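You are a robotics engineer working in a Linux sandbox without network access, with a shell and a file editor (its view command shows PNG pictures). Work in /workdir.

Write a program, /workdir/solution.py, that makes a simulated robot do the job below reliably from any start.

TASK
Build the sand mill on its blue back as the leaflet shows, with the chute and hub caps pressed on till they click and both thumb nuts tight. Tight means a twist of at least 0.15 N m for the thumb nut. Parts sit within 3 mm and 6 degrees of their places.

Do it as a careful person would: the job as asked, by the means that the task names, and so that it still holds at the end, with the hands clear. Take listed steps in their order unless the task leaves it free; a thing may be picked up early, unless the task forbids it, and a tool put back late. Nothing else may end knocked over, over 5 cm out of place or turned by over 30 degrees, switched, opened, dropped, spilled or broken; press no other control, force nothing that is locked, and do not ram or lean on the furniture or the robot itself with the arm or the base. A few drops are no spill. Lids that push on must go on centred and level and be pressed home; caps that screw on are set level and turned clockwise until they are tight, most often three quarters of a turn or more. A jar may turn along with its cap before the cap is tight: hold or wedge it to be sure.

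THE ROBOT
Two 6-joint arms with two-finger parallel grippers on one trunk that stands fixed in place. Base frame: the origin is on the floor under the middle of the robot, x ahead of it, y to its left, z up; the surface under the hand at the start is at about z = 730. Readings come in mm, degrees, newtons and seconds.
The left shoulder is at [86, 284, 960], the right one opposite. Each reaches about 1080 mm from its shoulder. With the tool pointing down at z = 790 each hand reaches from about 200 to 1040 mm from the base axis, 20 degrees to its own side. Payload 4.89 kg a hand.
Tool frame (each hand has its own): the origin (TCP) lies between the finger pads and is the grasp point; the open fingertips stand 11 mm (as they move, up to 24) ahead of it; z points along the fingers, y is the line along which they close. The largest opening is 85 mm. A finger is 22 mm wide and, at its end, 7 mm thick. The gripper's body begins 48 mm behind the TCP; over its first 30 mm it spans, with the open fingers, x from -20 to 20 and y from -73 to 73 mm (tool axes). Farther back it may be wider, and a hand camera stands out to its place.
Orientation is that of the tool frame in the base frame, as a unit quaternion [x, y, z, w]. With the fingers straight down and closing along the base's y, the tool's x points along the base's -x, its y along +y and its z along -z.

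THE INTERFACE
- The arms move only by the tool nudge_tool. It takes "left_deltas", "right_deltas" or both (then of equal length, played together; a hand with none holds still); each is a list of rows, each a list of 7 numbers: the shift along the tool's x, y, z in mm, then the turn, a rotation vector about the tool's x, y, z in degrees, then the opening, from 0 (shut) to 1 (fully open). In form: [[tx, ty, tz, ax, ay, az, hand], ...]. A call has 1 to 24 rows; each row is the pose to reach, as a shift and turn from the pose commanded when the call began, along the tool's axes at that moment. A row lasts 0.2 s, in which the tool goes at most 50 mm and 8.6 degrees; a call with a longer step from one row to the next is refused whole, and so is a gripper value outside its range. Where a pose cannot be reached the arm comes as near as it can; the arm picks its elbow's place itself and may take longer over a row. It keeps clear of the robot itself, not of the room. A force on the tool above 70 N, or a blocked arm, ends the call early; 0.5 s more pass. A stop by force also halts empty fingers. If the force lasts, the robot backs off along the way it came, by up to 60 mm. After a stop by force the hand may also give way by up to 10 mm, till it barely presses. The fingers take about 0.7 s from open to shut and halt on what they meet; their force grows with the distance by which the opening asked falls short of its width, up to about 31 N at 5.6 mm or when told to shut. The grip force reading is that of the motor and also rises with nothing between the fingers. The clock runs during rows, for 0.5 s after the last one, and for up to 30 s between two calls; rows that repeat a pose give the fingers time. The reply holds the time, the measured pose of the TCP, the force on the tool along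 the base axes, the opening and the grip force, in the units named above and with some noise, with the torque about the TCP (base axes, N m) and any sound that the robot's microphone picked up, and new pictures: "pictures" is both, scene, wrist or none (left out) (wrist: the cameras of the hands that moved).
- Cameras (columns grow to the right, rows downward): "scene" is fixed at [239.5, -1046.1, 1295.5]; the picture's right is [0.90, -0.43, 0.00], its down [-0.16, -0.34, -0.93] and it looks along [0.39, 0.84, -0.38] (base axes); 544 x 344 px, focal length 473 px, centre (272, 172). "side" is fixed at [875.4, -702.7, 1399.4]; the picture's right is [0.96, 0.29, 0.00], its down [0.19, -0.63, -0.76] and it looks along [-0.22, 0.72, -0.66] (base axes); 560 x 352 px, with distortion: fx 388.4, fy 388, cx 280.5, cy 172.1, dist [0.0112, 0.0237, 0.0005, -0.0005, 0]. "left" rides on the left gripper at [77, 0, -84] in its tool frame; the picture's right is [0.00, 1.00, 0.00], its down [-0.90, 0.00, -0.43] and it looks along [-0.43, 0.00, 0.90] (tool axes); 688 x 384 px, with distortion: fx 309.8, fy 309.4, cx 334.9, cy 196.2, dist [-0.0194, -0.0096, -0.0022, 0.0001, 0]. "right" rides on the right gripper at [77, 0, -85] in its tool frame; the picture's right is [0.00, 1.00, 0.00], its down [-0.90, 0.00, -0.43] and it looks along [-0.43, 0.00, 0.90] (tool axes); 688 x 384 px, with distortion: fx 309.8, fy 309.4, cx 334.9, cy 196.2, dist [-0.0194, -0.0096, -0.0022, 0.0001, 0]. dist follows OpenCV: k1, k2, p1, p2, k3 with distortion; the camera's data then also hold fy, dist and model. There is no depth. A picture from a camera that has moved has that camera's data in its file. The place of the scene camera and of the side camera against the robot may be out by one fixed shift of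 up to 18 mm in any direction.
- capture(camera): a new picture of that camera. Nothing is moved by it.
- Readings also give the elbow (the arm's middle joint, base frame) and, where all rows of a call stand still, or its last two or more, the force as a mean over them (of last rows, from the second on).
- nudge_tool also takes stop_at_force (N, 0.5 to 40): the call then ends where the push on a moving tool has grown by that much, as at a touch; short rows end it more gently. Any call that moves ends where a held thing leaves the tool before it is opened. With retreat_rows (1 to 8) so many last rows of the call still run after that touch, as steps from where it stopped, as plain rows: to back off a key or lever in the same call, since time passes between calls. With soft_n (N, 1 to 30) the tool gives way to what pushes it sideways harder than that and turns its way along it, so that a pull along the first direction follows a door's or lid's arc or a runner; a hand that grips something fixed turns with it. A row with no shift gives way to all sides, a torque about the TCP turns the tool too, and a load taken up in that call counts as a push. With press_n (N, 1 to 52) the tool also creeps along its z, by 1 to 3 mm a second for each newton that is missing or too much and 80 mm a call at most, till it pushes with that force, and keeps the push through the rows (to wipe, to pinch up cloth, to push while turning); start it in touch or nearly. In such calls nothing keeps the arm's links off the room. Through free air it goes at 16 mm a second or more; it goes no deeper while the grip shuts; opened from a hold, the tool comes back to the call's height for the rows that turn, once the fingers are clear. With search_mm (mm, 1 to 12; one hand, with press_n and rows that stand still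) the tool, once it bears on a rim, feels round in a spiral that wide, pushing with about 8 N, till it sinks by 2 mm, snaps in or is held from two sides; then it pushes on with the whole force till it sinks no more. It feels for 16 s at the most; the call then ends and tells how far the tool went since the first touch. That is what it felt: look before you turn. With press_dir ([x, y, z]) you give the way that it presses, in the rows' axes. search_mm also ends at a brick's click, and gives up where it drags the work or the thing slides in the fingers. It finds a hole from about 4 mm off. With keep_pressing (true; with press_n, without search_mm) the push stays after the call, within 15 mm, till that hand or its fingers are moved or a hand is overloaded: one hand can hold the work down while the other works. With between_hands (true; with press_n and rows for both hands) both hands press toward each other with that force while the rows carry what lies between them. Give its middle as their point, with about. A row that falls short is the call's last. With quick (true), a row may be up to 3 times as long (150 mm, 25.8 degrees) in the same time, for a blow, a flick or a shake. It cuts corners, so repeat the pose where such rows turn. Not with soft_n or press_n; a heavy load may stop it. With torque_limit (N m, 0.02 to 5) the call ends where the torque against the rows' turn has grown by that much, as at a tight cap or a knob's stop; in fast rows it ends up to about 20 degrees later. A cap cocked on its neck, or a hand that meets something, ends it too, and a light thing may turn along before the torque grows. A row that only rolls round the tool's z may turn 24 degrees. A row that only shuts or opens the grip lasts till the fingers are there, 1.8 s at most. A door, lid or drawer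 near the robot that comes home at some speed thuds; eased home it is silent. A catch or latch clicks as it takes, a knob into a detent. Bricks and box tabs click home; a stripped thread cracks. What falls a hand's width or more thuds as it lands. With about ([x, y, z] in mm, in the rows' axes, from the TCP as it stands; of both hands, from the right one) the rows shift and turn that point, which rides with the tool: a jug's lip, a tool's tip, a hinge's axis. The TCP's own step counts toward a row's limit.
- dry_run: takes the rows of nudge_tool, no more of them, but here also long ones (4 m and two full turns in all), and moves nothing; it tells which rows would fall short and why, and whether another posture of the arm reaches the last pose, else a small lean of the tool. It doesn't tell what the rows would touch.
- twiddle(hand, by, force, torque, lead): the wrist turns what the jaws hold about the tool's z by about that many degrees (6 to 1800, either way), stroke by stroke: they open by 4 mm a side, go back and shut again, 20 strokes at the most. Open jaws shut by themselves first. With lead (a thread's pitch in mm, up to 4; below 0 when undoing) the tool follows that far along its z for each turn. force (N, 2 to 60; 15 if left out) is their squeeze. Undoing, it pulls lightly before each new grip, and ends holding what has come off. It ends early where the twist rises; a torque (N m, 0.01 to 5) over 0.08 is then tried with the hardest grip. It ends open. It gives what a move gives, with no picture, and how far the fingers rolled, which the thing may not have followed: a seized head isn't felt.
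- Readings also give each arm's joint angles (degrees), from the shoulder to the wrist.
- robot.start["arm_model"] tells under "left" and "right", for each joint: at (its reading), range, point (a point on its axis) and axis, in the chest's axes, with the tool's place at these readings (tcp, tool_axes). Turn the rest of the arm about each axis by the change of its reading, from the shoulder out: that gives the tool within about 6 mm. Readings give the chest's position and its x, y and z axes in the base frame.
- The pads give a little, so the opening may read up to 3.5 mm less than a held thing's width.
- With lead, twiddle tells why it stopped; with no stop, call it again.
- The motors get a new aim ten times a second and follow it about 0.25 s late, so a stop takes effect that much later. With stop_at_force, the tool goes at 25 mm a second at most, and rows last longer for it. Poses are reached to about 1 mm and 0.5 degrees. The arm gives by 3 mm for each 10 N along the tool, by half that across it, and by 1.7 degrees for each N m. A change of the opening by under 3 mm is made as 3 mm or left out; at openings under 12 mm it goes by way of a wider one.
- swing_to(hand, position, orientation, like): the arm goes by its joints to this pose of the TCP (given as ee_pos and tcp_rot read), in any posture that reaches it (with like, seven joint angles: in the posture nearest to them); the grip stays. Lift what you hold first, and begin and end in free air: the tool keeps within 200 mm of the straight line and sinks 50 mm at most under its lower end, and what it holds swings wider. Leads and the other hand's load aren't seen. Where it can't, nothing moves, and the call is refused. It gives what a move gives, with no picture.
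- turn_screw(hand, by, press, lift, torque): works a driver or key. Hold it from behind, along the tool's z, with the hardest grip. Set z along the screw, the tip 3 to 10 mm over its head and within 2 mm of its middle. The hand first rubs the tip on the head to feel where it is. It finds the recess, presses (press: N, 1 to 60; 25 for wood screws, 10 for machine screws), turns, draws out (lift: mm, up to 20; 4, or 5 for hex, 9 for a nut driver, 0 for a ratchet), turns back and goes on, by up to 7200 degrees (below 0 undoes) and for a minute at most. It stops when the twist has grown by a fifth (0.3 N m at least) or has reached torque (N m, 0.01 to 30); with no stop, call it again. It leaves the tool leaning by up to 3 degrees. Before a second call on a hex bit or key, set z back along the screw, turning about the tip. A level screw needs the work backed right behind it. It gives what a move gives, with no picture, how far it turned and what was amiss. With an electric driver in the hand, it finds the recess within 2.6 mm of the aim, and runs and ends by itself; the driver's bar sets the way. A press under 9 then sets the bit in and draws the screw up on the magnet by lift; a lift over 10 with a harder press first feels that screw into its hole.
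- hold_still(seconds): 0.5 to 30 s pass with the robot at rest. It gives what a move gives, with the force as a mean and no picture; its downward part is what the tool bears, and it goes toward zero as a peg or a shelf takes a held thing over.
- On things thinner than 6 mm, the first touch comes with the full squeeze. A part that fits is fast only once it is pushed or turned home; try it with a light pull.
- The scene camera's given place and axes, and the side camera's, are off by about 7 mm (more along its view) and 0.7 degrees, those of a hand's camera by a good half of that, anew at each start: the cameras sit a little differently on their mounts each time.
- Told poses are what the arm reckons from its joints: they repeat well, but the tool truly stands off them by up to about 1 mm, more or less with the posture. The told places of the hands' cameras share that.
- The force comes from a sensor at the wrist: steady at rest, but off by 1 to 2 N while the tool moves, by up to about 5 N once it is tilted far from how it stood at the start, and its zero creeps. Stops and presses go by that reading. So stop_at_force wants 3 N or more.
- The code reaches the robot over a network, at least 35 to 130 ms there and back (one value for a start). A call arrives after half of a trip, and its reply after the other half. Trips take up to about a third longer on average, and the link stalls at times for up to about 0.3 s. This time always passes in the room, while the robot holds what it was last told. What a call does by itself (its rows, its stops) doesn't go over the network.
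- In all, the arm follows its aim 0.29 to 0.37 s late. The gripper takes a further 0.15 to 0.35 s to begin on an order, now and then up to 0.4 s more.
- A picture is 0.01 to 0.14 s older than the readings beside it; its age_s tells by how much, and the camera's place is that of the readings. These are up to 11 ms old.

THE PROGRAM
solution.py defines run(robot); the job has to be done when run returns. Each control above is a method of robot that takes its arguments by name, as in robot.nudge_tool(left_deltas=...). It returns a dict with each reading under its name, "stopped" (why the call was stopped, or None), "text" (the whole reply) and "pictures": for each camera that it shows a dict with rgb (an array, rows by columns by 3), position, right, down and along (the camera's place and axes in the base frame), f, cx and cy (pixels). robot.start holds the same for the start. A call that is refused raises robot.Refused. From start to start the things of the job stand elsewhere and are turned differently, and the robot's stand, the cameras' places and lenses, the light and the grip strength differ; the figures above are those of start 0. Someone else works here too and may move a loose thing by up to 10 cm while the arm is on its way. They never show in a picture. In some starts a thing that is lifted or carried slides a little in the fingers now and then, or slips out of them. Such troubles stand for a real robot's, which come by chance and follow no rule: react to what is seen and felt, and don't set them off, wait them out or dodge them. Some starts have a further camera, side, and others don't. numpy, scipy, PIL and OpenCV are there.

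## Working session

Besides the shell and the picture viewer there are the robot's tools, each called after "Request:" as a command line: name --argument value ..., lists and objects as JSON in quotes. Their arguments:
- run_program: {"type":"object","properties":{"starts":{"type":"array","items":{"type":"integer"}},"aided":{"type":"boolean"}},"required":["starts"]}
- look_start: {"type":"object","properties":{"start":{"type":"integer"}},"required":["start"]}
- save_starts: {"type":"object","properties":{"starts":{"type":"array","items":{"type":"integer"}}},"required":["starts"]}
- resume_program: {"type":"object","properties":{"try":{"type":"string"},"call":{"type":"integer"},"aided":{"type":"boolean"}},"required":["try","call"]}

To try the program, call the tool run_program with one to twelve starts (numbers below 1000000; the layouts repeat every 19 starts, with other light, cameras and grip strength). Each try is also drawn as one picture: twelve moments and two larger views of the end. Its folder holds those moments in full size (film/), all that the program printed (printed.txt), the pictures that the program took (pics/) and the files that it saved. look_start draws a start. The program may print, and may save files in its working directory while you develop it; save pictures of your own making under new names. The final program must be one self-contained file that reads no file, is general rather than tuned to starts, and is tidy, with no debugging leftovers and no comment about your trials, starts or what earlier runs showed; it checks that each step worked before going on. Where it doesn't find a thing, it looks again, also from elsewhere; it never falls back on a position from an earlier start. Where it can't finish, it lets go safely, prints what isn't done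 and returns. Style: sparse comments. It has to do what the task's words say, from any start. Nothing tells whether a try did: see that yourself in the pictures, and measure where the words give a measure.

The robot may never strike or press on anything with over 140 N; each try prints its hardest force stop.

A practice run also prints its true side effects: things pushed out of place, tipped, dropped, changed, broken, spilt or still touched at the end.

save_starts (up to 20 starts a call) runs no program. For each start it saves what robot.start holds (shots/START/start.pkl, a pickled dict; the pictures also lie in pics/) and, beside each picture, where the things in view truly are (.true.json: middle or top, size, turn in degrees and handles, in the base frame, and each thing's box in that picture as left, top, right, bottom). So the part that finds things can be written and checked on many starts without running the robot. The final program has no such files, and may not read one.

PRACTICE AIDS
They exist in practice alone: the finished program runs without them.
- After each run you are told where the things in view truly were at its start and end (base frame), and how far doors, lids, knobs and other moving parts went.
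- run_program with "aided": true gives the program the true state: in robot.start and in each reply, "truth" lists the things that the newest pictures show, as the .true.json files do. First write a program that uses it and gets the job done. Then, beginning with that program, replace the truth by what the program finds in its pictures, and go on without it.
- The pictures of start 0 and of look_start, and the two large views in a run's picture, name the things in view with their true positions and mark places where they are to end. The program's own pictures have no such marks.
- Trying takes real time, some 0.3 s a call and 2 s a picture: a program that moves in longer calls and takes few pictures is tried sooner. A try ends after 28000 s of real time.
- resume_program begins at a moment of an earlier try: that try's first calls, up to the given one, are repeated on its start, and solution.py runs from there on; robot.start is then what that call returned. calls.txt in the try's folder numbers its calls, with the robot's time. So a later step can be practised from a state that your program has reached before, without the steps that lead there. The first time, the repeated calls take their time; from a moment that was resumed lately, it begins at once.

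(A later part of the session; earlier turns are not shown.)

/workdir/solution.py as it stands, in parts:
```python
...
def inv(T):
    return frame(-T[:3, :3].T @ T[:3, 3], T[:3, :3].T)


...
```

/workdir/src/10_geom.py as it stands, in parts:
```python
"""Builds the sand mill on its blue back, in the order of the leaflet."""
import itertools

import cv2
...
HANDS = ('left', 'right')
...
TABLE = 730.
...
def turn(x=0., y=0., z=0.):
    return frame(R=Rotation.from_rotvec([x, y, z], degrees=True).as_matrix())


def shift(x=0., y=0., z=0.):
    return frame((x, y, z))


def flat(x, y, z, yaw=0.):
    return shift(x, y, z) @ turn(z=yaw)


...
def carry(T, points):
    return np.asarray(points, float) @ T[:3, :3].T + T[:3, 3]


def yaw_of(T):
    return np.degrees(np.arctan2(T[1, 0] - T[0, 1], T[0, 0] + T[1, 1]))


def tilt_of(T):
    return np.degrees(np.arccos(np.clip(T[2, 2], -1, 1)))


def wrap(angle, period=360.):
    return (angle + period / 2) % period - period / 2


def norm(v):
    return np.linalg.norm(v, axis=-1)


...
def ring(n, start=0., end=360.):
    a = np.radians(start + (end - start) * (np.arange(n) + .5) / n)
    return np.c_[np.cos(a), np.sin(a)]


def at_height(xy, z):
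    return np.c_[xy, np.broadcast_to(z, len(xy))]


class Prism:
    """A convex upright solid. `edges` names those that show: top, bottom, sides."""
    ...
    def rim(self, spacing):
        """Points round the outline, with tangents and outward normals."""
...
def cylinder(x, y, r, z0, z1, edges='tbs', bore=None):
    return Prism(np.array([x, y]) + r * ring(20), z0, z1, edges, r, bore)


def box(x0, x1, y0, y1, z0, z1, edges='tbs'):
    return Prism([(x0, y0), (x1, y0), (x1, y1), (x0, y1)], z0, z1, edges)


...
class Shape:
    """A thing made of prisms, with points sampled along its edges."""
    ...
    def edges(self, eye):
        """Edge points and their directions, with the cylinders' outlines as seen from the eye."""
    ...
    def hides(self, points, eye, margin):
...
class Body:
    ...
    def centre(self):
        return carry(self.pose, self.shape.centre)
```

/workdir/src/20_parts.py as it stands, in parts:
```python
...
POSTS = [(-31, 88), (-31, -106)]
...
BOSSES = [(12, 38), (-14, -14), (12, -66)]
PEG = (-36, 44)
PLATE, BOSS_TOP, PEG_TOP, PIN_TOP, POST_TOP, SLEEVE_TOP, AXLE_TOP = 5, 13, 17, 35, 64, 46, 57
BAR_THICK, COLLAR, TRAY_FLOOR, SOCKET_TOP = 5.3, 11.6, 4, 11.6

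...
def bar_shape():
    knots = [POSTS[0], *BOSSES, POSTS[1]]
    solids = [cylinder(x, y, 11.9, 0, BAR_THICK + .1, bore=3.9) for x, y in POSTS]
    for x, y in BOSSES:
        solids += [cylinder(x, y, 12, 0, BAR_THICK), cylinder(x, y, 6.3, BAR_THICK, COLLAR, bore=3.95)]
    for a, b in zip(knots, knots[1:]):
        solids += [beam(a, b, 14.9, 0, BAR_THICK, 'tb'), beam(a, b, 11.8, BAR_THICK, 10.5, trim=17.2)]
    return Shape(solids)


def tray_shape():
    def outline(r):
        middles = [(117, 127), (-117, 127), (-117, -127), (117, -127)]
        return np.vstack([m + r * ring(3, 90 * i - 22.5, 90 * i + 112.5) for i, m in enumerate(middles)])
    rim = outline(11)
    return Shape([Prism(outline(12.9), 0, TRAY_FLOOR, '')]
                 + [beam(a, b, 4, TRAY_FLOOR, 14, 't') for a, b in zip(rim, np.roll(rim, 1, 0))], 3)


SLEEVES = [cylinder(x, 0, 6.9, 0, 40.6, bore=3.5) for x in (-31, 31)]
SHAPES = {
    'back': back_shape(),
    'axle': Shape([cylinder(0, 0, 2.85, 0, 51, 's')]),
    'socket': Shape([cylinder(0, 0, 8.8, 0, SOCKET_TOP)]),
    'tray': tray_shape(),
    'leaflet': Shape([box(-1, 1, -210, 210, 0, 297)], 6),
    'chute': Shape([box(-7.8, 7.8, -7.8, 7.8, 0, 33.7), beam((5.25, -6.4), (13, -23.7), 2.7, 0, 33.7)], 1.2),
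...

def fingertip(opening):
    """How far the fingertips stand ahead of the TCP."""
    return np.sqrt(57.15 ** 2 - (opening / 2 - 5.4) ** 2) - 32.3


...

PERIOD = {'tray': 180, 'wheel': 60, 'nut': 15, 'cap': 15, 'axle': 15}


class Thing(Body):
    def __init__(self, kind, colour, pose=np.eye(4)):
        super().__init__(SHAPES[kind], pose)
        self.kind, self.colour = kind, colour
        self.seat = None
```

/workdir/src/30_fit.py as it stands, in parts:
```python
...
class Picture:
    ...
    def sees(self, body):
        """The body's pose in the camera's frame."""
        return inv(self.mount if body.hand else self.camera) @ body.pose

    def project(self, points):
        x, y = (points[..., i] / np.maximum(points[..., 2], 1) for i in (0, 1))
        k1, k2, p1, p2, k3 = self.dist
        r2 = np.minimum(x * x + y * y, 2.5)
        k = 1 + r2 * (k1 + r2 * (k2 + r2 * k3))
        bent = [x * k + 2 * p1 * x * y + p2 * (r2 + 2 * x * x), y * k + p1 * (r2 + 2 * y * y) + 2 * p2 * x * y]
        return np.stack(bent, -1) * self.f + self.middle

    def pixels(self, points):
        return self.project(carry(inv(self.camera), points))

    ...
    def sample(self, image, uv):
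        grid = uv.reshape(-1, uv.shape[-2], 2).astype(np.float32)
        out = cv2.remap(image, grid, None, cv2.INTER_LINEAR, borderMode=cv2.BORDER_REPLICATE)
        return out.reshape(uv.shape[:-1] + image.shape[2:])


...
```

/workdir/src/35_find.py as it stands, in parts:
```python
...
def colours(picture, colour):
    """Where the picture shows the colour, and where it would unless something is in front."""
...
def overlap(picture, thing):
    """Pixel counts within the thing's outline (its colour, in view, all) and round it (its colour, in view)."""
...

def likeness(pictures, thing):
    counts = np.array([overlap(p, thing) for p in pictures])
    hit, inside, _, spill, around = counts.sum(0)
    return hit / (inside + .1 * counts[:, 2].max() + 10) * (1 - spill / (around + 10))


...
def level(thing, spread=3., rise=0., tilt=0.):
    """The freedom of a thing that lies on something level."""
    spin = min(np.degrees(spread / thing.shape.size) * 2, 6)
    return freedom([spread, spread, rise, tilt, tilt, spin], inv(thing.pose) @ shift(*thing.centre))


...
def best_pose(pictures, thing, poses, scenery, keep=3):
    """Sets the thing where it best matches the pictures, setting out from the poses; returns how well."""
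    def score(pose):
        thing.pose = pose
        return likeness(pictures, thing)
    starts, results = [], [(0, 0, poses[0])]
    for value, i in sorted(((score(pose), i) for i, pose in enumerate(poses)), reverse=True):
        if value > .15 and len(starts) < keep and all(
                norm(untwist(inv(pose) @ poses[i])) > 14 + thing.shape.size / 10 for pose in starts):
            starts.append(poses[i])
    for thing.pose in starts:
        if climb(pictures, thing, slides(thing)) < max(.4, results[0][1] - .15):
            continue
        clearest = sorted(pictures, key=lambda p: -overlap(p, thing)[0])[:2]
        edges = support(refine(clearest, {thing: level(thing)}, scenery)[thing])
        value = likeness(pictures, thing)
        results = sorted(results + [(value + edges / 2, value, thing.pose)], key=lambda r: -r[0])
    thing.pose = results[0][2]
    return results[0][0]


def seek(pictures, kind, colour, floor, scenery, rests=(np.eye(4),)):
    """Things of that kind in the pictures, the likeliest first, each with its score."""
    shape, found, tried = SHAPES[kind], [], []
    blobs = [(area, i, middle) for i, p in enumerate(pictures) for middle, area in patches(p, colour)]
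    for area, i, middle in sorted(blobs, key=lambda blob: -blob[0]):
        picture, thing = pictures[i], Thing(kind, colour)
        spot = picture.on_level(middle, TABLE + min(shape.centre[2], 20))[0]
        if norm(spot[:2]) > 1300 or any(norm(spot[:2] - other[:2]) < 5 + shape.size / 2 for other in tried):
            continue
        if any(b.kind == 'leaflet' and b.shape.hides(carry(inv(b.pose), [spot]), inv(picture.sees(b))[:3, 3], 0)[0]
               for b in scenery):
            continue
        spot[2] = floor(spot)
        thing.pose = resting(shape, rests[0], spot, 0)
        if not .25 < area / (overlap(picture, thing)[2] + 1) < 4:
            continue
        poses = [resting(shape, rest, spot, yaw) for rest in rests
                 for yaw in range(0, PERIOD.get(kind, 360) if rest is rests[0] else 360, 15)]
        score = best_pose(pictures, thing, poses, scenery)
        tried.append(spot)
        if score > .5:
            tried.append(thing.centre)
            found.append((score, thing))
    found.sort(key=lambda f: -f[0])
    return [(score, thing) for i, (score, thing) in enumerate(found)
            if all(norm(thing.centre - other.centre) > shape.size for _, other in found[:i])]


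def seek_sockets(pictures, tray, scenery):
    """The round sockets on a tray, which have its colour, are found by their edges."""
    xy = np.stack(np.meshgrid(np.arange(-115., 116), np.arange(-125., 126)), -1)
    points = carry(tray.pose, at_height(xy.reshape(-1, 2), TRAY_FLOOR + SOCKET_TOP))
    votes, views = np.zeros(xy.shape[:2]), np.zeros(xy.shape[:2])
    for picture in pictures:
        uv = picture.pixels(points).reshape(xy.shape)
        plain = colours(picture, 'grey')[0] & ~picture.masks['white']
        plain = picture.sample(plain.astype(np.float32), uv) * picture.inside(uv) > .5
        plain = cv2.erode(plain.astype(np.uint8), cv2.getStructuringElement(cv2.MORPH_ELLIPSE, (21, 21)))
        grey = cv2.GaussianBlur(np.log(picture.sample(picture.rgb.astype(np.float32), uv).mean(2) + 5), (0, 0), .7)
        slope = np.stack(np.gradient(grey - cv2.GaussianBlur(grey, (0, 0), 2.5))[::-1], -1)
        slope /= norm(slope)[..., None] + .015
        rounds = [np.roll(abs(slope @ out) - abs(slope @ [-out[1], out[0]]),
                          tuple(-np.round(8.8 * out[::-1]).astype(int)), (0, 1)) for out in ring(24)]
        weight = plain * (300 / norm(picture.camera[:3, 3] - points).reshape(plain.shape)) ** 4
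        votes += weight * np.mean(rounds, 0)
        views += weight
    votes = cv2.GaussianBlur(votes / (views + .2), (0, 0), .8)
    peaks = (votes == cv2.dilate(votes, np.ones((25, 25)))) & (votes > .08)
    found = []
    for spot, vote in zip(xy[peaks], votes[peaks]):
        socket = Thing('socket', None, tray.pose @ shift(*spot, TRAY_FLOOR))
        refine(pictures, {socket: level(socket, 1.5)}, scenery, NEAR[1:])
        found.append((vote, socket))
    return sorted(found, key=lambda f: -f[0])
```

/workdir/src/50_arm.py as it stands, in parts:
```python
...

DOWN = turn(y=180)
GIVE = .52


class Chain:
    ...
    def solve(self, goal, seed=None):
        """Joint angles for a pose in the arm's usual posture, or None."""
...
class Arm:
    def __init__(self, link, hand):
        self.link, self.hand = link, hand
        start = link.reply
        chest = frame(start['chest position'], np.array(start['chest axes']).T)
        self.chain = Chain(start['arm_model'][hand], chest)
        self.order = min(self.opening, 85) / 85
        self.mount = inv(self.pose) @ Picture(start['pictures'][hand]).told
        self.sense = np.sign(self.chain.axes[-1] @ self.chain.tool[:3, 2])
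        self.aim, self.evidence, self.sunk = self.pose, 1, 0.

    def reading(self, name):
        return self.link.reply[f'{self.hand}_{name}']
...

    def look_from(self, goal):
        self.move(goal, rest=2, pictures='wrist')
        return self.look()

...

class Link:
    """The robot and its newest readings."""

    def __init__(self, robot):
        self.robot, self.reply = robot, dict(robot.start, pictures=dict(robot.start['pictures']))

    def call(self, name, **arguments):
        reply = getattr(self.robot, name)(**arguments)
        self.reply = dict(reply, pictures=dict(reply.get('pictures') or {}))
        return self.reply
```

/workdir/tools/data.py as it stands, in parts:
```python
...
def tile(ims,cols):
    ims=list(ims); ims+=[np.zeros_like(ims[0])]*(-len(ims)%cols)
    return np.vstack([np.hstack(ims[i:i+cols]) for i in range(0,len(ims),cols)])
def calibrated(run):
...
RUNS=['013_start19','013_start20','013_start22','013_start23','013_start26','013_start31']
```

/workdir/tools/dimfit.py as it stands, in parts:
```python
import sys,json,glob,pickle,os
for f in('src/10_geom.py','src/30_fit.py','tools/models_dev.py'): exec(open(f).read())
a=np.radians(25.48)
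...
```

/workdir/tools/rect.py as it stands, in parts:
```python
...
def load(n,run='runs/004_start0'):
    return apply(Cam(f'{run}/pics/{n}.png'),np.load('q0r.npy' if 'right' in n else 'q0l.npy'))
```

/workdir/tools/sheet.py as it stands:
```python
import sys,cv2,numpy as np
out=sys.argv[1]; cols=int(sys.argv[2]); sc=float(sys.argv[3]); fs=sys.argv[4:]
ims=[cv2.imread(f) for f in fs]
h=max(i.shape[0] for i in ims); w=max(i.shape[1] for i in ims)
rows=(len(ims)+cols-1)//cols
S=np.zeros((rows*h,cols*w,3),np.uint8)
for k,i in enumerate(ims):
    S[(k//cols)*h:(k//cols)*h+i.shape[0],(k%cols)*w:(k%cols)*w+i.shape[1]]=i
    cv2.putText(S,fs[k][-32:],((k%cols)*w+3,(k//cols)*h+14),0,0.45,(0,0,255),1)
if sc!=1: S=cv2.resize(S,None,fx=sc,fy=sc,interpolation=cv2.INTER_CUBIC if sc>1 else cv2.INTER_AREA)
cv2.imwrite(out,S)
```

```bash
cd /workdir && python3 - <<'E'
s=open('src/35_find.py').read()
s=s.replace('''def likeness(pictures, thing):
    counts = np.array([overlap(p, thing) for p in pictures])
    hit, inside, _, spill, around = counts.sum(0)
    return hit / (inside + .1 * counts[:, 2].max() + 10) * (1 - spill / (around + 10))''',
'''def likeness(pictures, thing, strict=False):
    counts = np.array([overlap(p, thing) for p in pictures])
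    hit, inside, _, spill, around = counts.sum(0)
    return hit / (inside + spill + .1 * counts[:, 2].max() + 10) * (1 - strict * spill / (around + 10))''')
s=s.replace('''        value = likeness(pictures, thing)
        results''','''        value = likeness(pictures, thing, strict=True)
        results''')
s=s.replace('''        if norm(spot[:2]) > 1300 or any(norm(spot[:2] - other[:2]) < 5 + shape.size / 2 for other in tried):
            continue
        if any(b.kind == 'leaflet' and b.shape.hides(carry(inv(b.pose), [spot]), inv(picture.sees(b))[:3, 3], 0)[0]
               for b in scenery):
            continue''','''        if not possible(spot, picture) or any(norm(spot[:2] - other[:2]) < 5 + shape.size / 3 for other in tried):
            continue''')
s=s.replace('''    shape, found, tried = SHAPES[kind], [], []
''','''    def possible(spot, picture):
        return norm(spot[:2]) < 1300 and not any(
            b.shape.hides(carry(inv(b.pose), [spot]), inv(picture.sees(b))[:3, 3], 0)[0]
            for b in scenery if b.kind == 'leaflet')
    shape, found, tried = SHAPES[kind], [], []
''')
s=s.replace("        if score > .5:\n","        if score > .5 and possible(thing.centre, picture):\n")
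s=s.replace("(votes > .08)","(votes > .15)")
open('src/35_find.py','w').write(s)
E
python3 /tmp/f.py 0 > /tmp/o0 & python3 /tmp/f.py 1 > /tmp/o1; wait; cat /tmp/o0 /tmp/o1
```

```text
013_start19 leaflet 1.31 [1022.   26.  863.] -2 0.5
  trays 1.22 770.5,314.1; 1.14 752.2,-282.9; 0.76 435.7,-58.4; 0.62 868.5,776.4; 5.7
   back 1.41(0)  wheel 1.15(2)  wheel 1.21(2)  wheel 1.21(2)  hopper 1.24(2)  foot 1.24(1) X0.87(800)  chute 1.33(1)  bar 0.84(1)  nut 1.19(1) 1.16(1) X0.51(681)  cap 1.33(1) 1.30(2) 1.28(1)  12.4
    sockets 0.36(0) 0.36(1) 0.30(1)
    sockets 0.17(507) 0.16(496) 0.16(475)
013_start22 leaflet 1.25 [797. 723. 863.] 53 0.4
  trays 1.12 388.9,698.1; 1.12 820.9,288.5; 0.74 1266.3,160.0; 0.61 163.4,1120.9; 2.9
   back 1.40(2)  wheel 1.15(0)  wheel 1.19(1)  wheel 1.19(1)  hopper 1.26(1)  foot 1.31(0) X0.76(777)  chute 1.28(0)  bar 0.98(1)  nut 1.15(0) 1.10(1) X0.67(513)  cap 1.28(0) 1.25(0) 1.20(1)  7.0
    sockets 0.33(1) 0.31(1) 0.27(1)
    sockets 0.18(479) 0.17(507) 0.16(472) 0.15(500)
013_start26 leaflet 1.29 [1187.  150.  863.] 6 0.5
  trays 1.18 866.7,417.8; 1.16 860.6,-176.5; 0.56 525.1,10.3; 0.51 1128.8,-591.9; 3.8
   back 1.29(0)  wheel 1.13(4)  wheel 1.18(1)  wheel 1.12(3)  hopper 1.24(1)  foot 1.24(0) X0.95(744)  chute 1.29(0)  bar 0.88(3)  nut 1.14(1) 1.04(2)  cap 1.06(2) 1.03(3) 1.00(2)  7.9
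    sockets 0.39(1) 0.37(1) 0.27(2)
    sockets 0.18(510) 0.16(500) 0.16(489) 0.15(465)
013_start20 leaflet 1.27 [1094.   86.  863.] 1 0.5
  trays 1.17 768.2,366.1; 1.14 784.8,-215.6; 0.73 428.1,47.0; 0.60 1011.6,-643.3; 5.1
   back 1.43(1)  wheel 1.18(0)  wheel 1.29(1)  wheel 1.25(1)  hopper 1.28(1)  foot 1.25(1) X0.86(767)  chute 1.30(1)  bar 0.90(1)  nut 1.20(1) 1.17(0)  cap 1.29(1) 1.28(1) 1.27(1)  10.9
    sockets 0.37(1) 0.37(1) 0.30(1)
    sockets 0.19(492) 0.17(498) 0.15(485)
013_start23 leaflet 1.24 [1135.   70.  863.] 3 0.5
  trays 1.18 820.5,367.6; 1.11 802.8,-228.4; 0.54 1044.3,-632.2; 0.52 980.6,827.4; 5.8
   back 1.42(1)  wheel 1.08(2)  wheel 1.27(1)  wheel 1.25(1)  hopper 1.27(1)  foot 1.26(1) X0.79(801)  chute 1.29(1)  bar 1.02(1)  nut 1.15(1) 1.06(1) X0.52(680)  cap 1.25(1) 1.24(0) 1.02(1)  10.8
    sockets 0.35(50) 0.27(0) 0.24(5)
    sockets 0.20(468) 0.18(492) 0.17(506)
013_start31 leaflet 1.27 [1182.   99.  863.] 6 0.5
  trays 1.15 867.2,366.3; 1.14 857.1,-212.6; 0.65 1116.4,-638.5; 0.58 994.7,828.9; 3.6
   back 1.22(1)  wheel 1.15(2)  wheel 1.26(2)  wheel 1.19(2)  hopper 1.30(1)  foot 1.31(0) X0.83(780)  chute 1.31(1)  bar 1.04(0)  nut 1.13(0) 1.13(0) X0.63(666)  cap 1.27(1) 1.17(2) 1.05(1)  8.3
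    sockets 0.38(1) 0.37(1) 0.35(1) 0.16(192)
    sockets 0.19(509) 0.18(469) 0.17(450) 0.17(482)
```

View /workdir/v/a0.png

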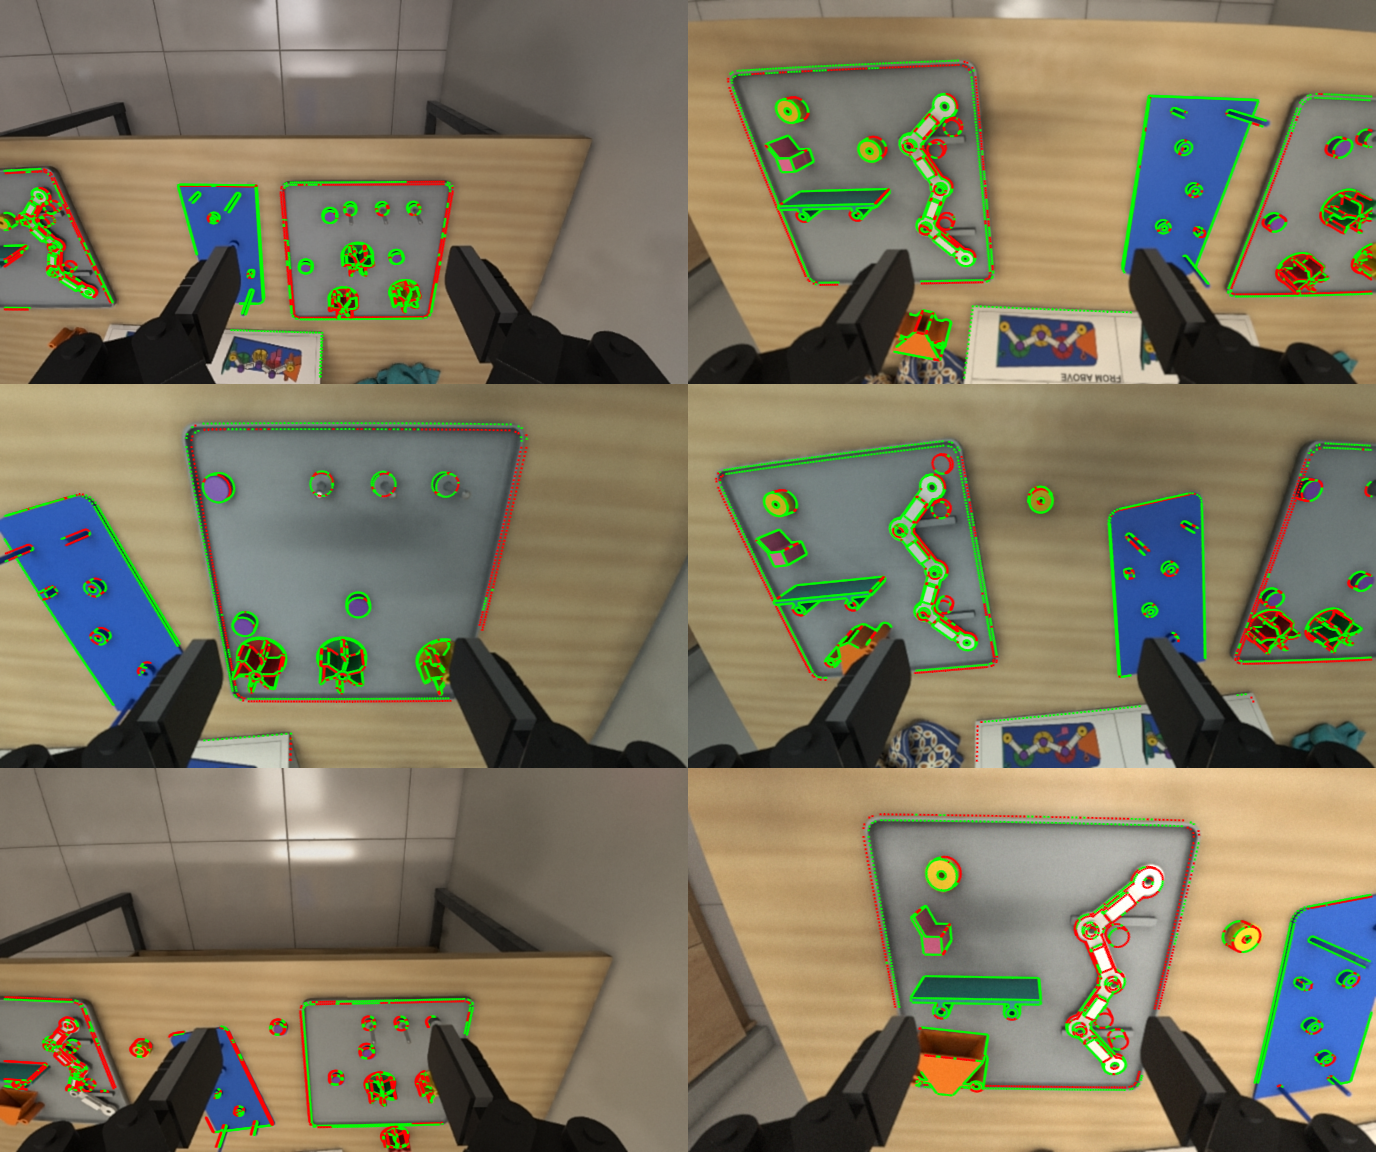

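```bash
cd /workdir && python3 - <<'E'
p=open('src/20_parts.py').read()
a=p.index("def tray_shape"); b=p.index("SLEEVES = [")
p=p[:a]+'''def tray_outline(radius):
    middles = [(116.5, 126.5), (-116.5, 126.5), (-116.5, -126.5), (116.5, -126.5)]
    return np.vstack([m + radius * ring(3, 90 * i - 22.5, 90 * i + 112.5) for i, m in enumerate(middles)])


'''+p[b:]
p=p.replace("    'tray': tray_shape(),\n","""    'stand': Shape([cylinder(0, 0, 8.8, 0, SOCKET_TOP), cylinder(0, 0, 2.85, SOCKET_TOP, 51.5, 'ts')]),
    'tray': Shape([Prism(tray_outline(13), 0, 14, 'tb'), Prism(tray_outline(8.5), 0, 14, '')], 2.5),
""")
p=p.replace("'axle': Shape([cylinder(0, 0, 2.85, 0, 51, 's')]),","'axle': Shape([cylinder(0, 0, 2.85, 0, 51.5)]),")
p=p.replace("BAR_THICK, COLLAR, TRAY_FLOOR, SOCKET_TOP = 5.3, 11.6, 4, 11.6","BAR_THICK, COLLAR, TRAY_FLOOR, SOCKET_TOP, RAILS = 5.3, 11.6, 4, 11.6, 8\nBAR_TOP = SLEEVE_TOP + BAR_THICK\nKNOTS = [POSTS[0], *BOSSES, POSTS[1]]")
p=p.replace("    knots = [POSTS[0], *BOSSES, POSTS[1]]\n","").replace("zip(knots, knots[1:])","zip(KNOTS, KNOTS[1:])")
a=p.index("def fingertip(")
p=p[:a]+'''PERIOD = {'tray': 180, 'wheel': 60, 'nut': 15, 'cap': 15, 'axle': 15}
STEPS = ([('axle', None, shift(*boss, PLATE)) for boss in BOSSES]
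         + [('chute', 'pink', shift(*PEG, PLATE))]
         + [('wheel', colour, shift(*boss, BOSS_TOP)) for colour, boss in zip(('red', 'yellow', 'green'), BOSSES)]
         + [('hopper', 'orange', shift(0, POSTS[0][1], PLATE)), ('foot', 'teal', shift(0, POSTS[1][1], PLATE)),
            ('bar', 'white', shift(z=SLEEVE_TOP))]
         + [('nut', 'yellow', shift(*post, BAR_TOP)) for post in POSTS]
         + [('cap', 'purple', shift(*boss, BAR_TOP)) for boss in BOSSES])

# How high over its seat each part first meets what it goes on.
ENTRY = {'axle': BOSS_TOP - PLATE, 'chute': PEG_TOP - PLATE, 'wheel': AXLE_TOP - BOSS_TOP, 'hopper': POST_TOP - PLATE,
         'foot': POST_TOP - PLATE, 'bar': POST_TOP - SLEEVE_TOP, 'nut': POST_TOP - BAR_TOP, 'cap': COLLAR - BAR_THICK}


class Thing(Body):
    """Once it is built in, `seat` is its pose on the back."""

    def __init__(self, kind, colour, pose=np.eye(4)):
        super().__init__(SHAPES[kind], pose)
        self.kind, self.colour, self.seat = kind, colour, None


# The hand.

DOWN = turn(y=180)


def fingertip(opening):
    """How far the fingertips stand ahead of the TCP."""
    return np.sqrt(57.15 ** 2 - (opening / 2 - 5.4) ** 2) - 32.3


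def fingers(opening):
    tip, solids = fingertip(opening), []
    for half, inner, outer, start, end in ((11.2, 0, 7.5, 0, 38), (9, 7, 14, 9, 45), (13, 0, 16, 37, 60),
                                           (18, 10, 32, 43, 80)):
        for side in (1, -1):
            y = sorted((side * (opening / 2 + inner), side * (opening / 2 + outer)))
            solids.append(box(-half, half, *y, tip - end, tip - start, ''))
    return Shape(solids, 20)


@functools.lru_cache(None)
def whole_hand(opening):
    return Shape(fingers(opening).solids + [box(-20, 20, -73, 73, -78, -48, ''), box(-45, 45, -45, 45, -240, -78, ''),
                                            box(45, 105, -25, 25, -115, -58, '')], 20)


class Hold:
    """How a part is gripped: its width, the opening to come with, and places (x, y, z, yaw) for the fingertips."""

    def __init__(self, width, opening, places):
        self.width, self.opening, self.grips = width, opening, []
        leans = (0, 10, -10, 20, -20, 30, -30, 45, -45, 60, -60)
        for place, lean, aside, short in itertools.product(places, leans, (0, 4, -4), (0, 3)):
            pose = flat(*place) @ shift(z=5) @ turn(y=lean) @ DOWN @ shift(aside, 0, 5 - short - fingertip(width))
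            self.grips.append((abs(aside) + 1.5 * short, pose))


def round_places(x, y, z, step=15, first=0):
    return [(x, y, z, yaw) for yaw in np.arange(first, first + 360, step)]


def rib_places():
    for a, b in np.array([KNOTS[1:3], KNOTS[2:4]]):
        yield from round_places(*(a + b) / 2, 0, 180, np.degrees(np.arctan2(*(b - a)[::-1])))


HOLDS = {
    'back': Hold(15.5, 32, round_places(*BOSSES[1], PLATE + 1.5, 30)),
    'axle': Hold(6, 22, round_places(0, 0, 30)),
    'chute': Hold(16, 30, round_places(0, 4, 16, 180, 90)),
    'wheel': Hold(51, 63, round_places(0, 0, 12, 60, 101.2)),
    'hopper': Hold(76, 85, round_places(0, 0, 20, 180, 90)),
    'foot': Hold(4.8, 20, round_places(0, -11.55, 22, 180)),
    'bar': Hold(14.8, 30, list(rib_places())),
    'nut': Hold(25.5, 38, round_places(0, 0, 3)),
    'cap': Hold(21.6, 32, round_places(0, 0, 4)),
}
'''
p=p.replace("}\n\n\nPERIOD","}\nPERIOD")
open('src/20_parts.py','w').write(p)
g=open('src/10_geom.py').read()
g=g.replace("import itertools\n","import functools\nimport itertools\n")
g=g.replace('''def wrap(angle''','''def bearing(v):
    return np.degrees(np.arctan2(v[1], v[0]))


def wrap(angle''')
open('src/10_geom.py','w').write(g)
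p=open('src/20_parts.py').read().replace("np.degrees(np.arctan2(*(b - a)[::-1]))","bearing(b - a)"); open('src/20_parts.py','w').write(p)

s=open('src/35_find.py').read()
a=s.index("def seek_sockets")
s=s[:a]+s[a:].replace("def seek_sockets(pictures, tray, scenery):","def seek_stands(pictures, tray, scenery):").replace('''The round sockets on a tray, which have its colour, are found by their edges.''','''The axles' sockets have the colour of their tray and are found by their round edges.''').replace("Thing('socket', None","Thing('stand', None").replace("socket = ","stand = ").replace("{socket: level(socket, 1.5)}","{stand: level(stand, 1.5)}").replace("(vote, socket)","(vote, stand)").replace("(votes > .15)","(votes > .22)")
open('src/35_find.py','w').write(s)

a=open('src/50_arm.py').read()
a=a.replace("DOWN = turn(y=180)\nGIVE = .52\n","GIVE = .52  # mm that the arm yields for each newton\n")
a=a.replace("        self.aim, self.evidence, self.sunk = self.pose, 1, 0.\n","        self.aim, self.evidence, self.sunk = self.pose, 1, 0.\n        self.held, self.calibrated, self.parked, self.station = None, False, False, self.pose\n")
i=a.index("    def look_from"); j=a.index("class Link")
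a=a[:i]+'''    def distance(self, point):
        return norm(point[..., :2] - self.chain.base[:2])

    def facing(self, point):
        return bearing(point[:2] - self.chain.base[:2])

    def reaches(self, pose, bend=16):
        """Whether the arm gets there with its elbow still bent that far."""
        q = self.chain.solve(pose) if self.distance(pose[:3, 3]) < 1100 else None
        return q is not None and q[2] > bend

    def viewpoint(self, target, distance, heading=0, lean=0):
        """A pose with the target on the camera's axis; the hand leans out as far as it has to."""
        for more in range(0, 41, 8):
            T = turn(z=self.facing(target)) @ turn(y=-lean - more) @ turn(z=heading) @ DOWN
            camera = T @ self.mount
            far = max(distance, (OVERHEAD + 30 - target[2] + camera[2, 3]) / -camera[2, 2])
            T[:3, 3] = target - carry(camera, [0, 0, far])
            if self.reaches(T, 25):
                return T
        return None


'''+a[j:]
a=a.replace("GIVE = .52","OVERHEAD = TABLE + 85\nGIVE = .52")
a=a.replace('''        self.robot, self.reply = robot, dict(robot.start, pictures=dict(robot.start['pictures']))
''','''        self.robot, self.reply = robot, dict(robot.start, pictures=dict(robot.start['pictures']))
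        self.heard = ''
''').replace('''        return self.reply
''','''        self.heard += str(reply.get('heard') or '')
        return self.reply
''')
open('src/50_arm.py','w').write(a)
E
cat > src/60_bench.py <<'E'


# What is known of the table and the things on it.

class Bench:
    def __init__(self, back):
        self.back, self.things, self.views = back, [back], []

    def loose(self, kind, colour=None):
        return [t for t in self.things
                if t.kind == kind and colour in (None, t.colour) and t.seat is None and not t.hand]

    @property
    def scenery(self):
        return [t for t in self.things if t.kind != 'tray']

    def floor(self, point):
        for thing in [self.back] + self.loose('tray'):
            if thing.shape.solids[0].gap(at_height(carry(inv(thing.pose), [point])[:, :2], 2))[0] < 0:
                return TABLE + (PLATE if thing is self.back else TRAY_FLOOR)
        return TABLE

    def ride(self):
        for thing in self.things:
            if thing.seat is not None:
                thing.pose = self.back.pose @ thing.seat

    def skins(self, skip=None):
        return np.vstack([carry(t.pose, t.shape.skin) for t in self.things if t is not skip and not t.hand])

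    def room(self, tool, opening, skins):
        """How far the hand at that pose stays from the things and, counted threefold, from the floor."""
        hand = whole_hand(opening)
        points = carry(inv(tool), skins)
        points = points[((points > hand.low - 10) & (points < hand.high + 10)).all(1)]
        corners = carry(tool, hand.corners)
        lowest = corners[corners[:, 2].argmin()]
        return min(hand.gap(points).min(initial=10), 3 * (lowest[2] - self.floor(lowest)))

    def missing(self):
        """The kinds and colours of parts that are neither built in nor known to lie somewhere."""
        known = [('axle' if t.kind == 'stand' else t.kind, t.colour) for t in self.things]
        wanted = [step[:2] for step in STEPS]
        return [part for part in dict.fromkeys(wanted) if known.count(part) < wanted.count(part)]

    def forget(self, thing):
        self.things = [t for t in self.things if t is not thing]

    def add(self, found, least, most):
        for score, thing in found:
            same = [t for t in self.things if (t.kind, t.colour) == (thing.kind, thing.colour)]
            taken = any(norm(t.centre[:2] - thing.centre[:2]) < min(t.shape.size, thing.shape.size) * .8
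                        for t in self.things if not t.hand and t is not self.back
                        and (t.kind == 'tray') == (thing.kind == 'tray'))
            if score > least and len(same) < most and not taken:
                self.things.append(thing)

    def check(self, pictures):
        """Follows loose things that have shifted a little, and forgets those that are gone."""
        for thing in list(self.things):
            if not thing.colour or thing.seat is not None or thing.hand or thing.kind in ('back', 'leaflet'):
                continue
            showing = [p for p in pictures if in_view(p, thing)]
            if showing and likeness(showing, thing) < (.8 if thing.kind == 'tray' else .55):
                before = thing.pose
                if best_pose(showing, thing, [before], self.scenery) < sure(thing.colour):
                    thing.pose = before
                    self.forget(thing)
                if thing.kind == 'tray' and (thing not in self.things or norm(before - thing.pose)[:2].max() > 6):
                    for stand in self.loose('stand'):
                        if norm(stand.pose[:2, 3] - before[:2, 3]) < thing.shape.size:
                            self.forget(stand)

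    def take_stock(self, pictures):
        self.check(pictures)
        if not self.loose('leaflet'):
            leaflet, outward = Thing('leaflet', 'grey'), bearing(self.back.centre)
            poses = [flat(*self.back.pose[:3, 3], outward + yaw) @ shift(far, aside) @ turn(y=27)
                     for yaw in (-20, 0, 20) for far in range(130, 400, 30) for aside in (-100, 0, 100)]
            self.add([(best_pose(pictures, leaflet, poses, [self.back]), leaflet)], 1, 1)
        if len(self.loose('tray')) < 2:
            self.add(seek(pictures, 'tray', 'grey', lambda point: TABLE, self.scenery), .95, 2)
        for kind, colour in self.missing():
            count = [step[:2] for step in STEPS].count((kind, colour))
            if colour:
                self.add(seek(pictures, kind, colour, self.bed if kind == 'bar' else self.floor, self.scenery),
                         sure(colour), count)
            for tray in self.loose('tray') * (kind == 'axle'):
                self.add(seek_stands(pictures, tray, self.scenery), 0, count - sum(t.kind == kind for t in self.things))

    def bed(self, point):
        """The height of the cross bar, which has rails on its tray."""
        floor = self.floor(point)
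        return floor + RAILS * (floor == TABLE + TRAY_FLOOR)

    def open_ground(self, skip=None, cell=5):
        """A function that tells how far points on the table are from its edge, and from the nearest thing."""
        corner = self.back.pose[:2, 3] - 450
        xy = corner + cell * np.stack(np.meshgrid(*[np.arange(900 // cell)] * 2, indexing='ij'), -1)
        points = at_height(xy.reshape(-1, 2), TABLE)
        wood, other = np.zeros((2, *xy.shape[:2]))
        for picture in self.views:
            seen = carry(inv(picture.camera), points).reshape(*xy.shape[:2], 3)
            uv = picture.project(seen)
            valid = picture.inside(uv) & (seen[..., 2] > 50)
            shown, open_view = (picture.sample(m.astype(np.float32), uv) * valid for m in colours(picture, 'wood'))
            wood, other = wood + shown, other + open_view - shown
        table, taken = (wood > .5) & (wood > 2 * other), np.zeros(wood.shape, bool)
        for thing in self.things:
            if not thing.hand and thing.seat is None and thing.kind != 'leaflet':
                low, high = thing.shape.low, thing.shape.high
                local = carry(inv(thing.pose), at_height(points[:, :2], thing.centre[2]))
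                gap = (abs(local - (low + high) / 2) - (high - low) / 2).max(1).reshape(wood.shape)
                table |= gap < 12
                taken |= (gap < cell / 2) & (thing is not skip)
        table = cv2.morphologyEx(table.astype(np.uint8), cv2.MORPH_CLOSE, np.ones((5, 5)))
        fields = np.stack([cell * cv2.distanceTransform(m.astype(np.uint8), cv2.DIST_L2, 5) for m in (table, ~taken)])

        def gaps(points):
            index = np.clip(np.round((points[..., :2] - corner) / cell).astype(int), 0, len(table) - 1)
            return fields[:, index[..., 0], index[..., 1]]
        return gaps


def in_view(picture, thing):
    _, shown, whole, _, _ = overlap(picture, thing)
    uv = picture.pixels(carry(thing.pose, thing.shape.corners))
    return shown > .5 * whole > 60 and picture.inside(uv).mean() > .7


def sure(colour):
    return .75 if colour == 'white' else .97
E
cat > src/70_plan.py <<'E'


# Planning.

def overhead(tool, *carried):
    """The pose raised so far that the hand and what it carries pass over everything."""
    points = [whole_hand(30).corners] + [carry(pose, shape.corners) for shape, pose in carried]
    return shift(z=max(0, OVERHEAD - carry(tool, np.vstack(points))[:, 2].min())) @ tool


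def awkwardness(arm, tool):
    heading = wrap(yaw_of(tool @ inv(DOWN)) - arm.facing(tool[:3, 3]))
    return tilt_of(tool @ DOWN) / 6 + abs(heading) / 70


def tightness(bench, arm, part, tool, grip, skins):
    """What it costs to have the hand there with the part; infinite where it cannot be."""
    room = bench.room(tool, HOLDS[part.kind].opening, skins)
    if room < .8 or not arm.reaches(tool) or not arm.reaches(overhead(tool, (part.shape, inv(grip)))):
        return np.inf
    return 25 / min(room, 7) - 25 / 7


def cheapest(choices, extra, bound=np.inf):
    """The least total of a known cost and a further one, which is worked out only where it can matter."""
    best = bound, None
    for cost, choice in sorted(choices, key=lambda c: c[0]):
        if cost >= best[0]:
            break
        more, result = extra(choice, best[0] - cost)
        if cost + more < best[0]:
            best = cost + more, result
    return best


def plan_grip(bench, arm, part, goals):
    """The cost, and the hand's pose for taking the part, its grip on it and the goal that suits that grip."""
    skins = bench.skins(part)

    def placing(grip, bound):
        tools = [(goal, goal @ grip) for goal in goals]
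        return cheapest([(awkwardness(arm, tool), (goal, tool)) for goal, tool in tools if tool[2, 2] < -.45],
                        lambda choice, _: (tightness(bench, arm, part, choice[1], grip, skins), choice[0]), bound)

    def taking(choice, bound):
        tool, grip = choice
        cost = tightness(bench, arm, part, tool, grip, skins)
        more, goal = placing(grip, bound - cost) if cost < bound else (0, None)
        return (np.inf, None) if goal is None else (cost + more, (tool, grip, goal))

    choices = []
    for cost, grip in HOLDS[part.kind].grips:
        tip = shift(z=fingertip(HOLDS[part.kind].width))
        for askew in (0, 6, -6)[:1 if part.kind in PERIOD else 3]:
            tool = part.pose @ grip @ tip @ turn(x=askew) @ inv(tip)
            if tool[2, 2] < -.65 and abs(tool[2, 1]) < .2:
                choices.append((cost + abs(askew) + awkwardness(arm, tool), (tool, grip)))
    return cheapest(choices, taking, 45)


def seatings(back, kind, seat):
    return [back.pose @ seat @ turn(z=yaw) for yaw in range(0, 360, 15 if kind in PERIOD else 360)]


def spread_out(poses, points):
    """Points of the back at each of the poses (x, y, yaw)."""
    c, s = np.cos(np.radians(poses[:, 2:])), np.sin(np.radians(poses[:, 2:]))
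    x, y = np.array(points, float)[:, :2].T
    return np.stack([poses[:, :1] + c * x - s * y, poses[:, 1:2] + s * x + c * y], -1)


def strain(bench, arms, poses):
    """How far beyond easy reach the seats lie, for the arms that get at their parts."""
    total = np.zeros(len(poses))
    for kind, colour, seat in STEPS:
        seats = spread_out(poses, [carry(seat, HOLDS[kind].grips[0][1][:3, 3])])[:, 0]
        leans = kind in ('axle', 'wheel', 'cap')
        worst = np.zeros(len(poses))
        for part in bench.loose('stand' if kind == 'axle' else kind, colour):
            nearest = min(arm.distance(part.centre) for arm in arms)
            able = [arm for arm in arms if arm.distance(part.centre) <= max(nearest, 880)]
            worst = np.maximum(worst, np.min([arm.distance(seats) for arm in able], 0) - 870)
        total += worst * (.15 if leans else 2 if kind == 'nut' else 1)
    return total


def plan_site(bench, arms):
    """Where to slide the back so that the arms reach all its seats, or None if it may stay."""
    here = np.r_[bench.back.pose[:2, 3], yaw_of(bench.back.pose)]
    moves = np.array(list(itertools.product(range(-240, 241, 12), range(-180, 181, 12), range(-100, 101, 10))))
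    gaps = bench.open_ground(bench.back)
    plate = bench.back.shape.solids[0]
    outline = np.vstack([plate.outline, plate.rim(16)[0]])
    edge, things = gaps(spread_out(here[None], outline)).min(-1)[:, 0]
    staying = strain(bench, arms, here[None])[0] + 3 * max(0, 25 - edge)
    costs = strain(bench, arms, here + moves) + 8 + norm(moves[:, :2]) / 25 + abs(moves[:, 2]) / 12
    best = staying, None
    for i in np.argsort(costs):
        if costs[i] >= best[0]:
            break
        last = gaps(spread_out(here + moves[i:i + 1], outline)).min(-1)[:, 0]
        cost = costs[i] + 1.5 * max(0, 35 - last[0]) + max(0, 30 - last[1])
        if last.min() >= 12 and cost < best[0]:
            way = gaps(spread_out(here + np.linspace(0, 1, 25)[1:, None] * moves[i], outline)).min((1, 2))
            if way[0] >= min(edge, 10) and way[1] >= min(things, 12):
                best = cost, flat(*(here + moves[i])[:2], TABLE, (here + moves[i])[2])
    return best[1]
E
cat > /tmp/g.py <<'E'
exec(open('/workdir/tools/data.py').read())
import time
ims=[]
for run in RUNS[int(sys.argv[1])::2]:
    ps,B,back=calibrated(run); t0=time.time()
    class R: start=pickle.load(open(f'/workdir/runs/{run}/log.pkl','rb'))[0][2]
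    link=Link(R); arms=[Arm(link,h) for h in HANDS]
    bench=Bench(back); bench.views=ps
    for h in HANDS:
        q=[p for p in ps if p.camera[2,3]>950 and p.hand==h]
        if q: bench.take_stock(q)
    print(run,'missing',bench.missing(),len(bench.things),round(time.time()-t0,1)); t0=time.time()
    site=plan_site(bench,arms); gaps=bench.open_ground(back)
    f=lambda T:np.r_[T[:2,3],yaw_of(T)]
    print('  site',f(back.pose).round(),strain(bench,arms,f(back.pose)[None]).round(),None if site is None else (f(site).round(),strain(bench,arms,f(site)[None]).round()),round(time.time()-t0,1))
    xy=back.pose[:2,3]-450+2*np.stack(np.meshgrid(np.arange(450),np.arange(450),indexing='ij'),-1); g=gaps(xy)
    im=np.dstack([np.clip(g[0]*4,0,200),np.clip(g.min(0)*4,0,200),np.clip(g[1]*4,0,100)]).astype(np.uint8)
    for T,c in ((back.pose,(255,255,255)),(site,(0,0,255))):
        if T is not None: cv2.polylines(im,[((carry(T,at_height(back.shape.solids[0].outline,0))[:,:2]-xy[0,0])/2)[:,::-1].astype(np.int32)],True,c)
    ims.append(im)
    if site is not None: back.pose=site
    for t in bench.loose('stand'):
        bench.things+=[Thing('axle',None,t.pose),Thing('socket',None,t.pose)]; bench.forget(t)
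    out=[]
    for kind,colour,seat in STEPS:
        t0=time.time()
        if not bench.loose(kind,colour): continue
        part=bench.loose(kind,colour)[0]; arm=min(arms,key=lambda a:a.distance(part.centre))
        cost,plan=plan_grip(bench,arm,part,seatings(back,kind,seat))
        out.append(f"{kind}:{arm.hand[0]}{cost:.0f}/"+('NONE' if plan is None else f"{tilt_of(plan[0]@DOWN):.0f}")+f"({time.time()-t0:.0f}s)")
        part.seat=seat; bench.ride()
    print('  ',*out)
cv2.imwrite(f'/workdir/v/a{sys.argv[1]}.png',tile(ims,3))
E
python3 /tmp/g.py 0 > /tmp/o0 2>&1 & python3 /tmp/g.py 1 > /tmp/o1 2>&1; wait; cat /tmp/o0 /tmp/o1; python3 tools/sheet.py v/a.png 1 1 v/a0.png v/a1.png
```

```text
013_start19 missing [('axle', None)] 18 8.6
  site [760.  83. -91.] [281.] (array([724., -13., -91.]), array([0.])) 0.5
   axle:r0/0(0s) axle:l0/0(0s) chute:r0/0(0s) wheel:l1/0(0s) wheel:l0/0(0s) wheel:l1/0(0s) hopper:r10/12(0s) foot:r5/0(0s) bar:r1/0(0s) nut:r0/0(0s) nut:r1/0(0s) cap:l11/0(5s) cap:l11/0(3s) cap:l11/0(8s)
013_start22 missing [] 19 6.1
  site [593. 550. 148.] [0.] None 0.3
   axle:l0/0(0s) axle:l0/0(0s) axle:l0/0(0s) chute:l2/0(0s) wheel:l2/0(0s) wheel:l2/0(0s) wheel:l1/0(0s) hopper:l2/0(0s) foot:l5/0(0s) bar:l3/0(0s) nut:l2/0(0s) nut:l0/0(0s) cap:l11/0(20s) cap:l7/0(1s) cap:l18/0(3s)
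013_start26 missing [] 19 4.2
  site [907. 136. 101.] [1025.] (array([811., 112.,  71.]), array([292.])) 0.7
   axle:l0/0(0s) axle:l0/0(0s) axle:l0/0(0s) chute:r2/0(0s) wheel:l11/30(2s) wheel:l1/0(0s) wheel:l0/0(0s) hopper:r4/10(0s) foot:l45/NONE(0s) bar:r8/10(1s) nut:l2/0(0s) nut:r14/20(66s) cap:l11/0(18s) cap:l5/0(2s) cap:l11/0(21s)
013_start20 missing [] 19 5.4
  site [732. 129.  73.] [144.] (array([732.,  81.,  43.]), array([0.])) 0.5
   axle:l0/0(0s) axle:l0/0(0s) axle:l0/0(0s) chute:r1/0(0s) wheel:l2/0(0s) wheel:l0/0(0s) wheel:l0/0(0s) hopper:r1/0(0s) foot:r4/0(0s) bar:r2/0(0s) nut:r1/0(0s) nut:r1/0(0s) cap:l11/0(19s) cap:l6/0(1s) cap:l11/0(20s)
013_start23 missing [('cap', 'purple')] 18 7.7
  site [823.  50.  69.] [283.] (array([751.,  74.,  29.]), array([0.])) 0.5
   axle:l0/0(0s) axle:l0/0(0s) axle:l0/0(0s) chute:r1/0(0s) wheel:l5/10(0s) wheel:l1/0(0s) wheel:l0/0(0s) hopper:r2/0(0s) foot:r4/0(0s) bar:r2/0(0s) nut:r1/0(0s) nut:r1/0(0s) cap:l11/0(13s) cap:l8/0(2s)
013_start31 missing [] 19 3.5
  site [918.  71.  69.] [946.] (array([762.,  47.,  -1.]), array([34.])) 0.6
   axle:l0/0(0s) axle:l0/0(0s) axle:l0/0(0s) chute:r1/0(0s) wheel:l1/0(0s) wheel:l1/0(0s) wheel:l0/0(0s) hopper:r1/0(0s) foot:r5/0(0s) bar:r2/0(0s) nut:r1/0(0s) nut:r0/0(0s) cap:l12/0(17s) cap:l11/0(1s) cap:l12/0(9s)
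```

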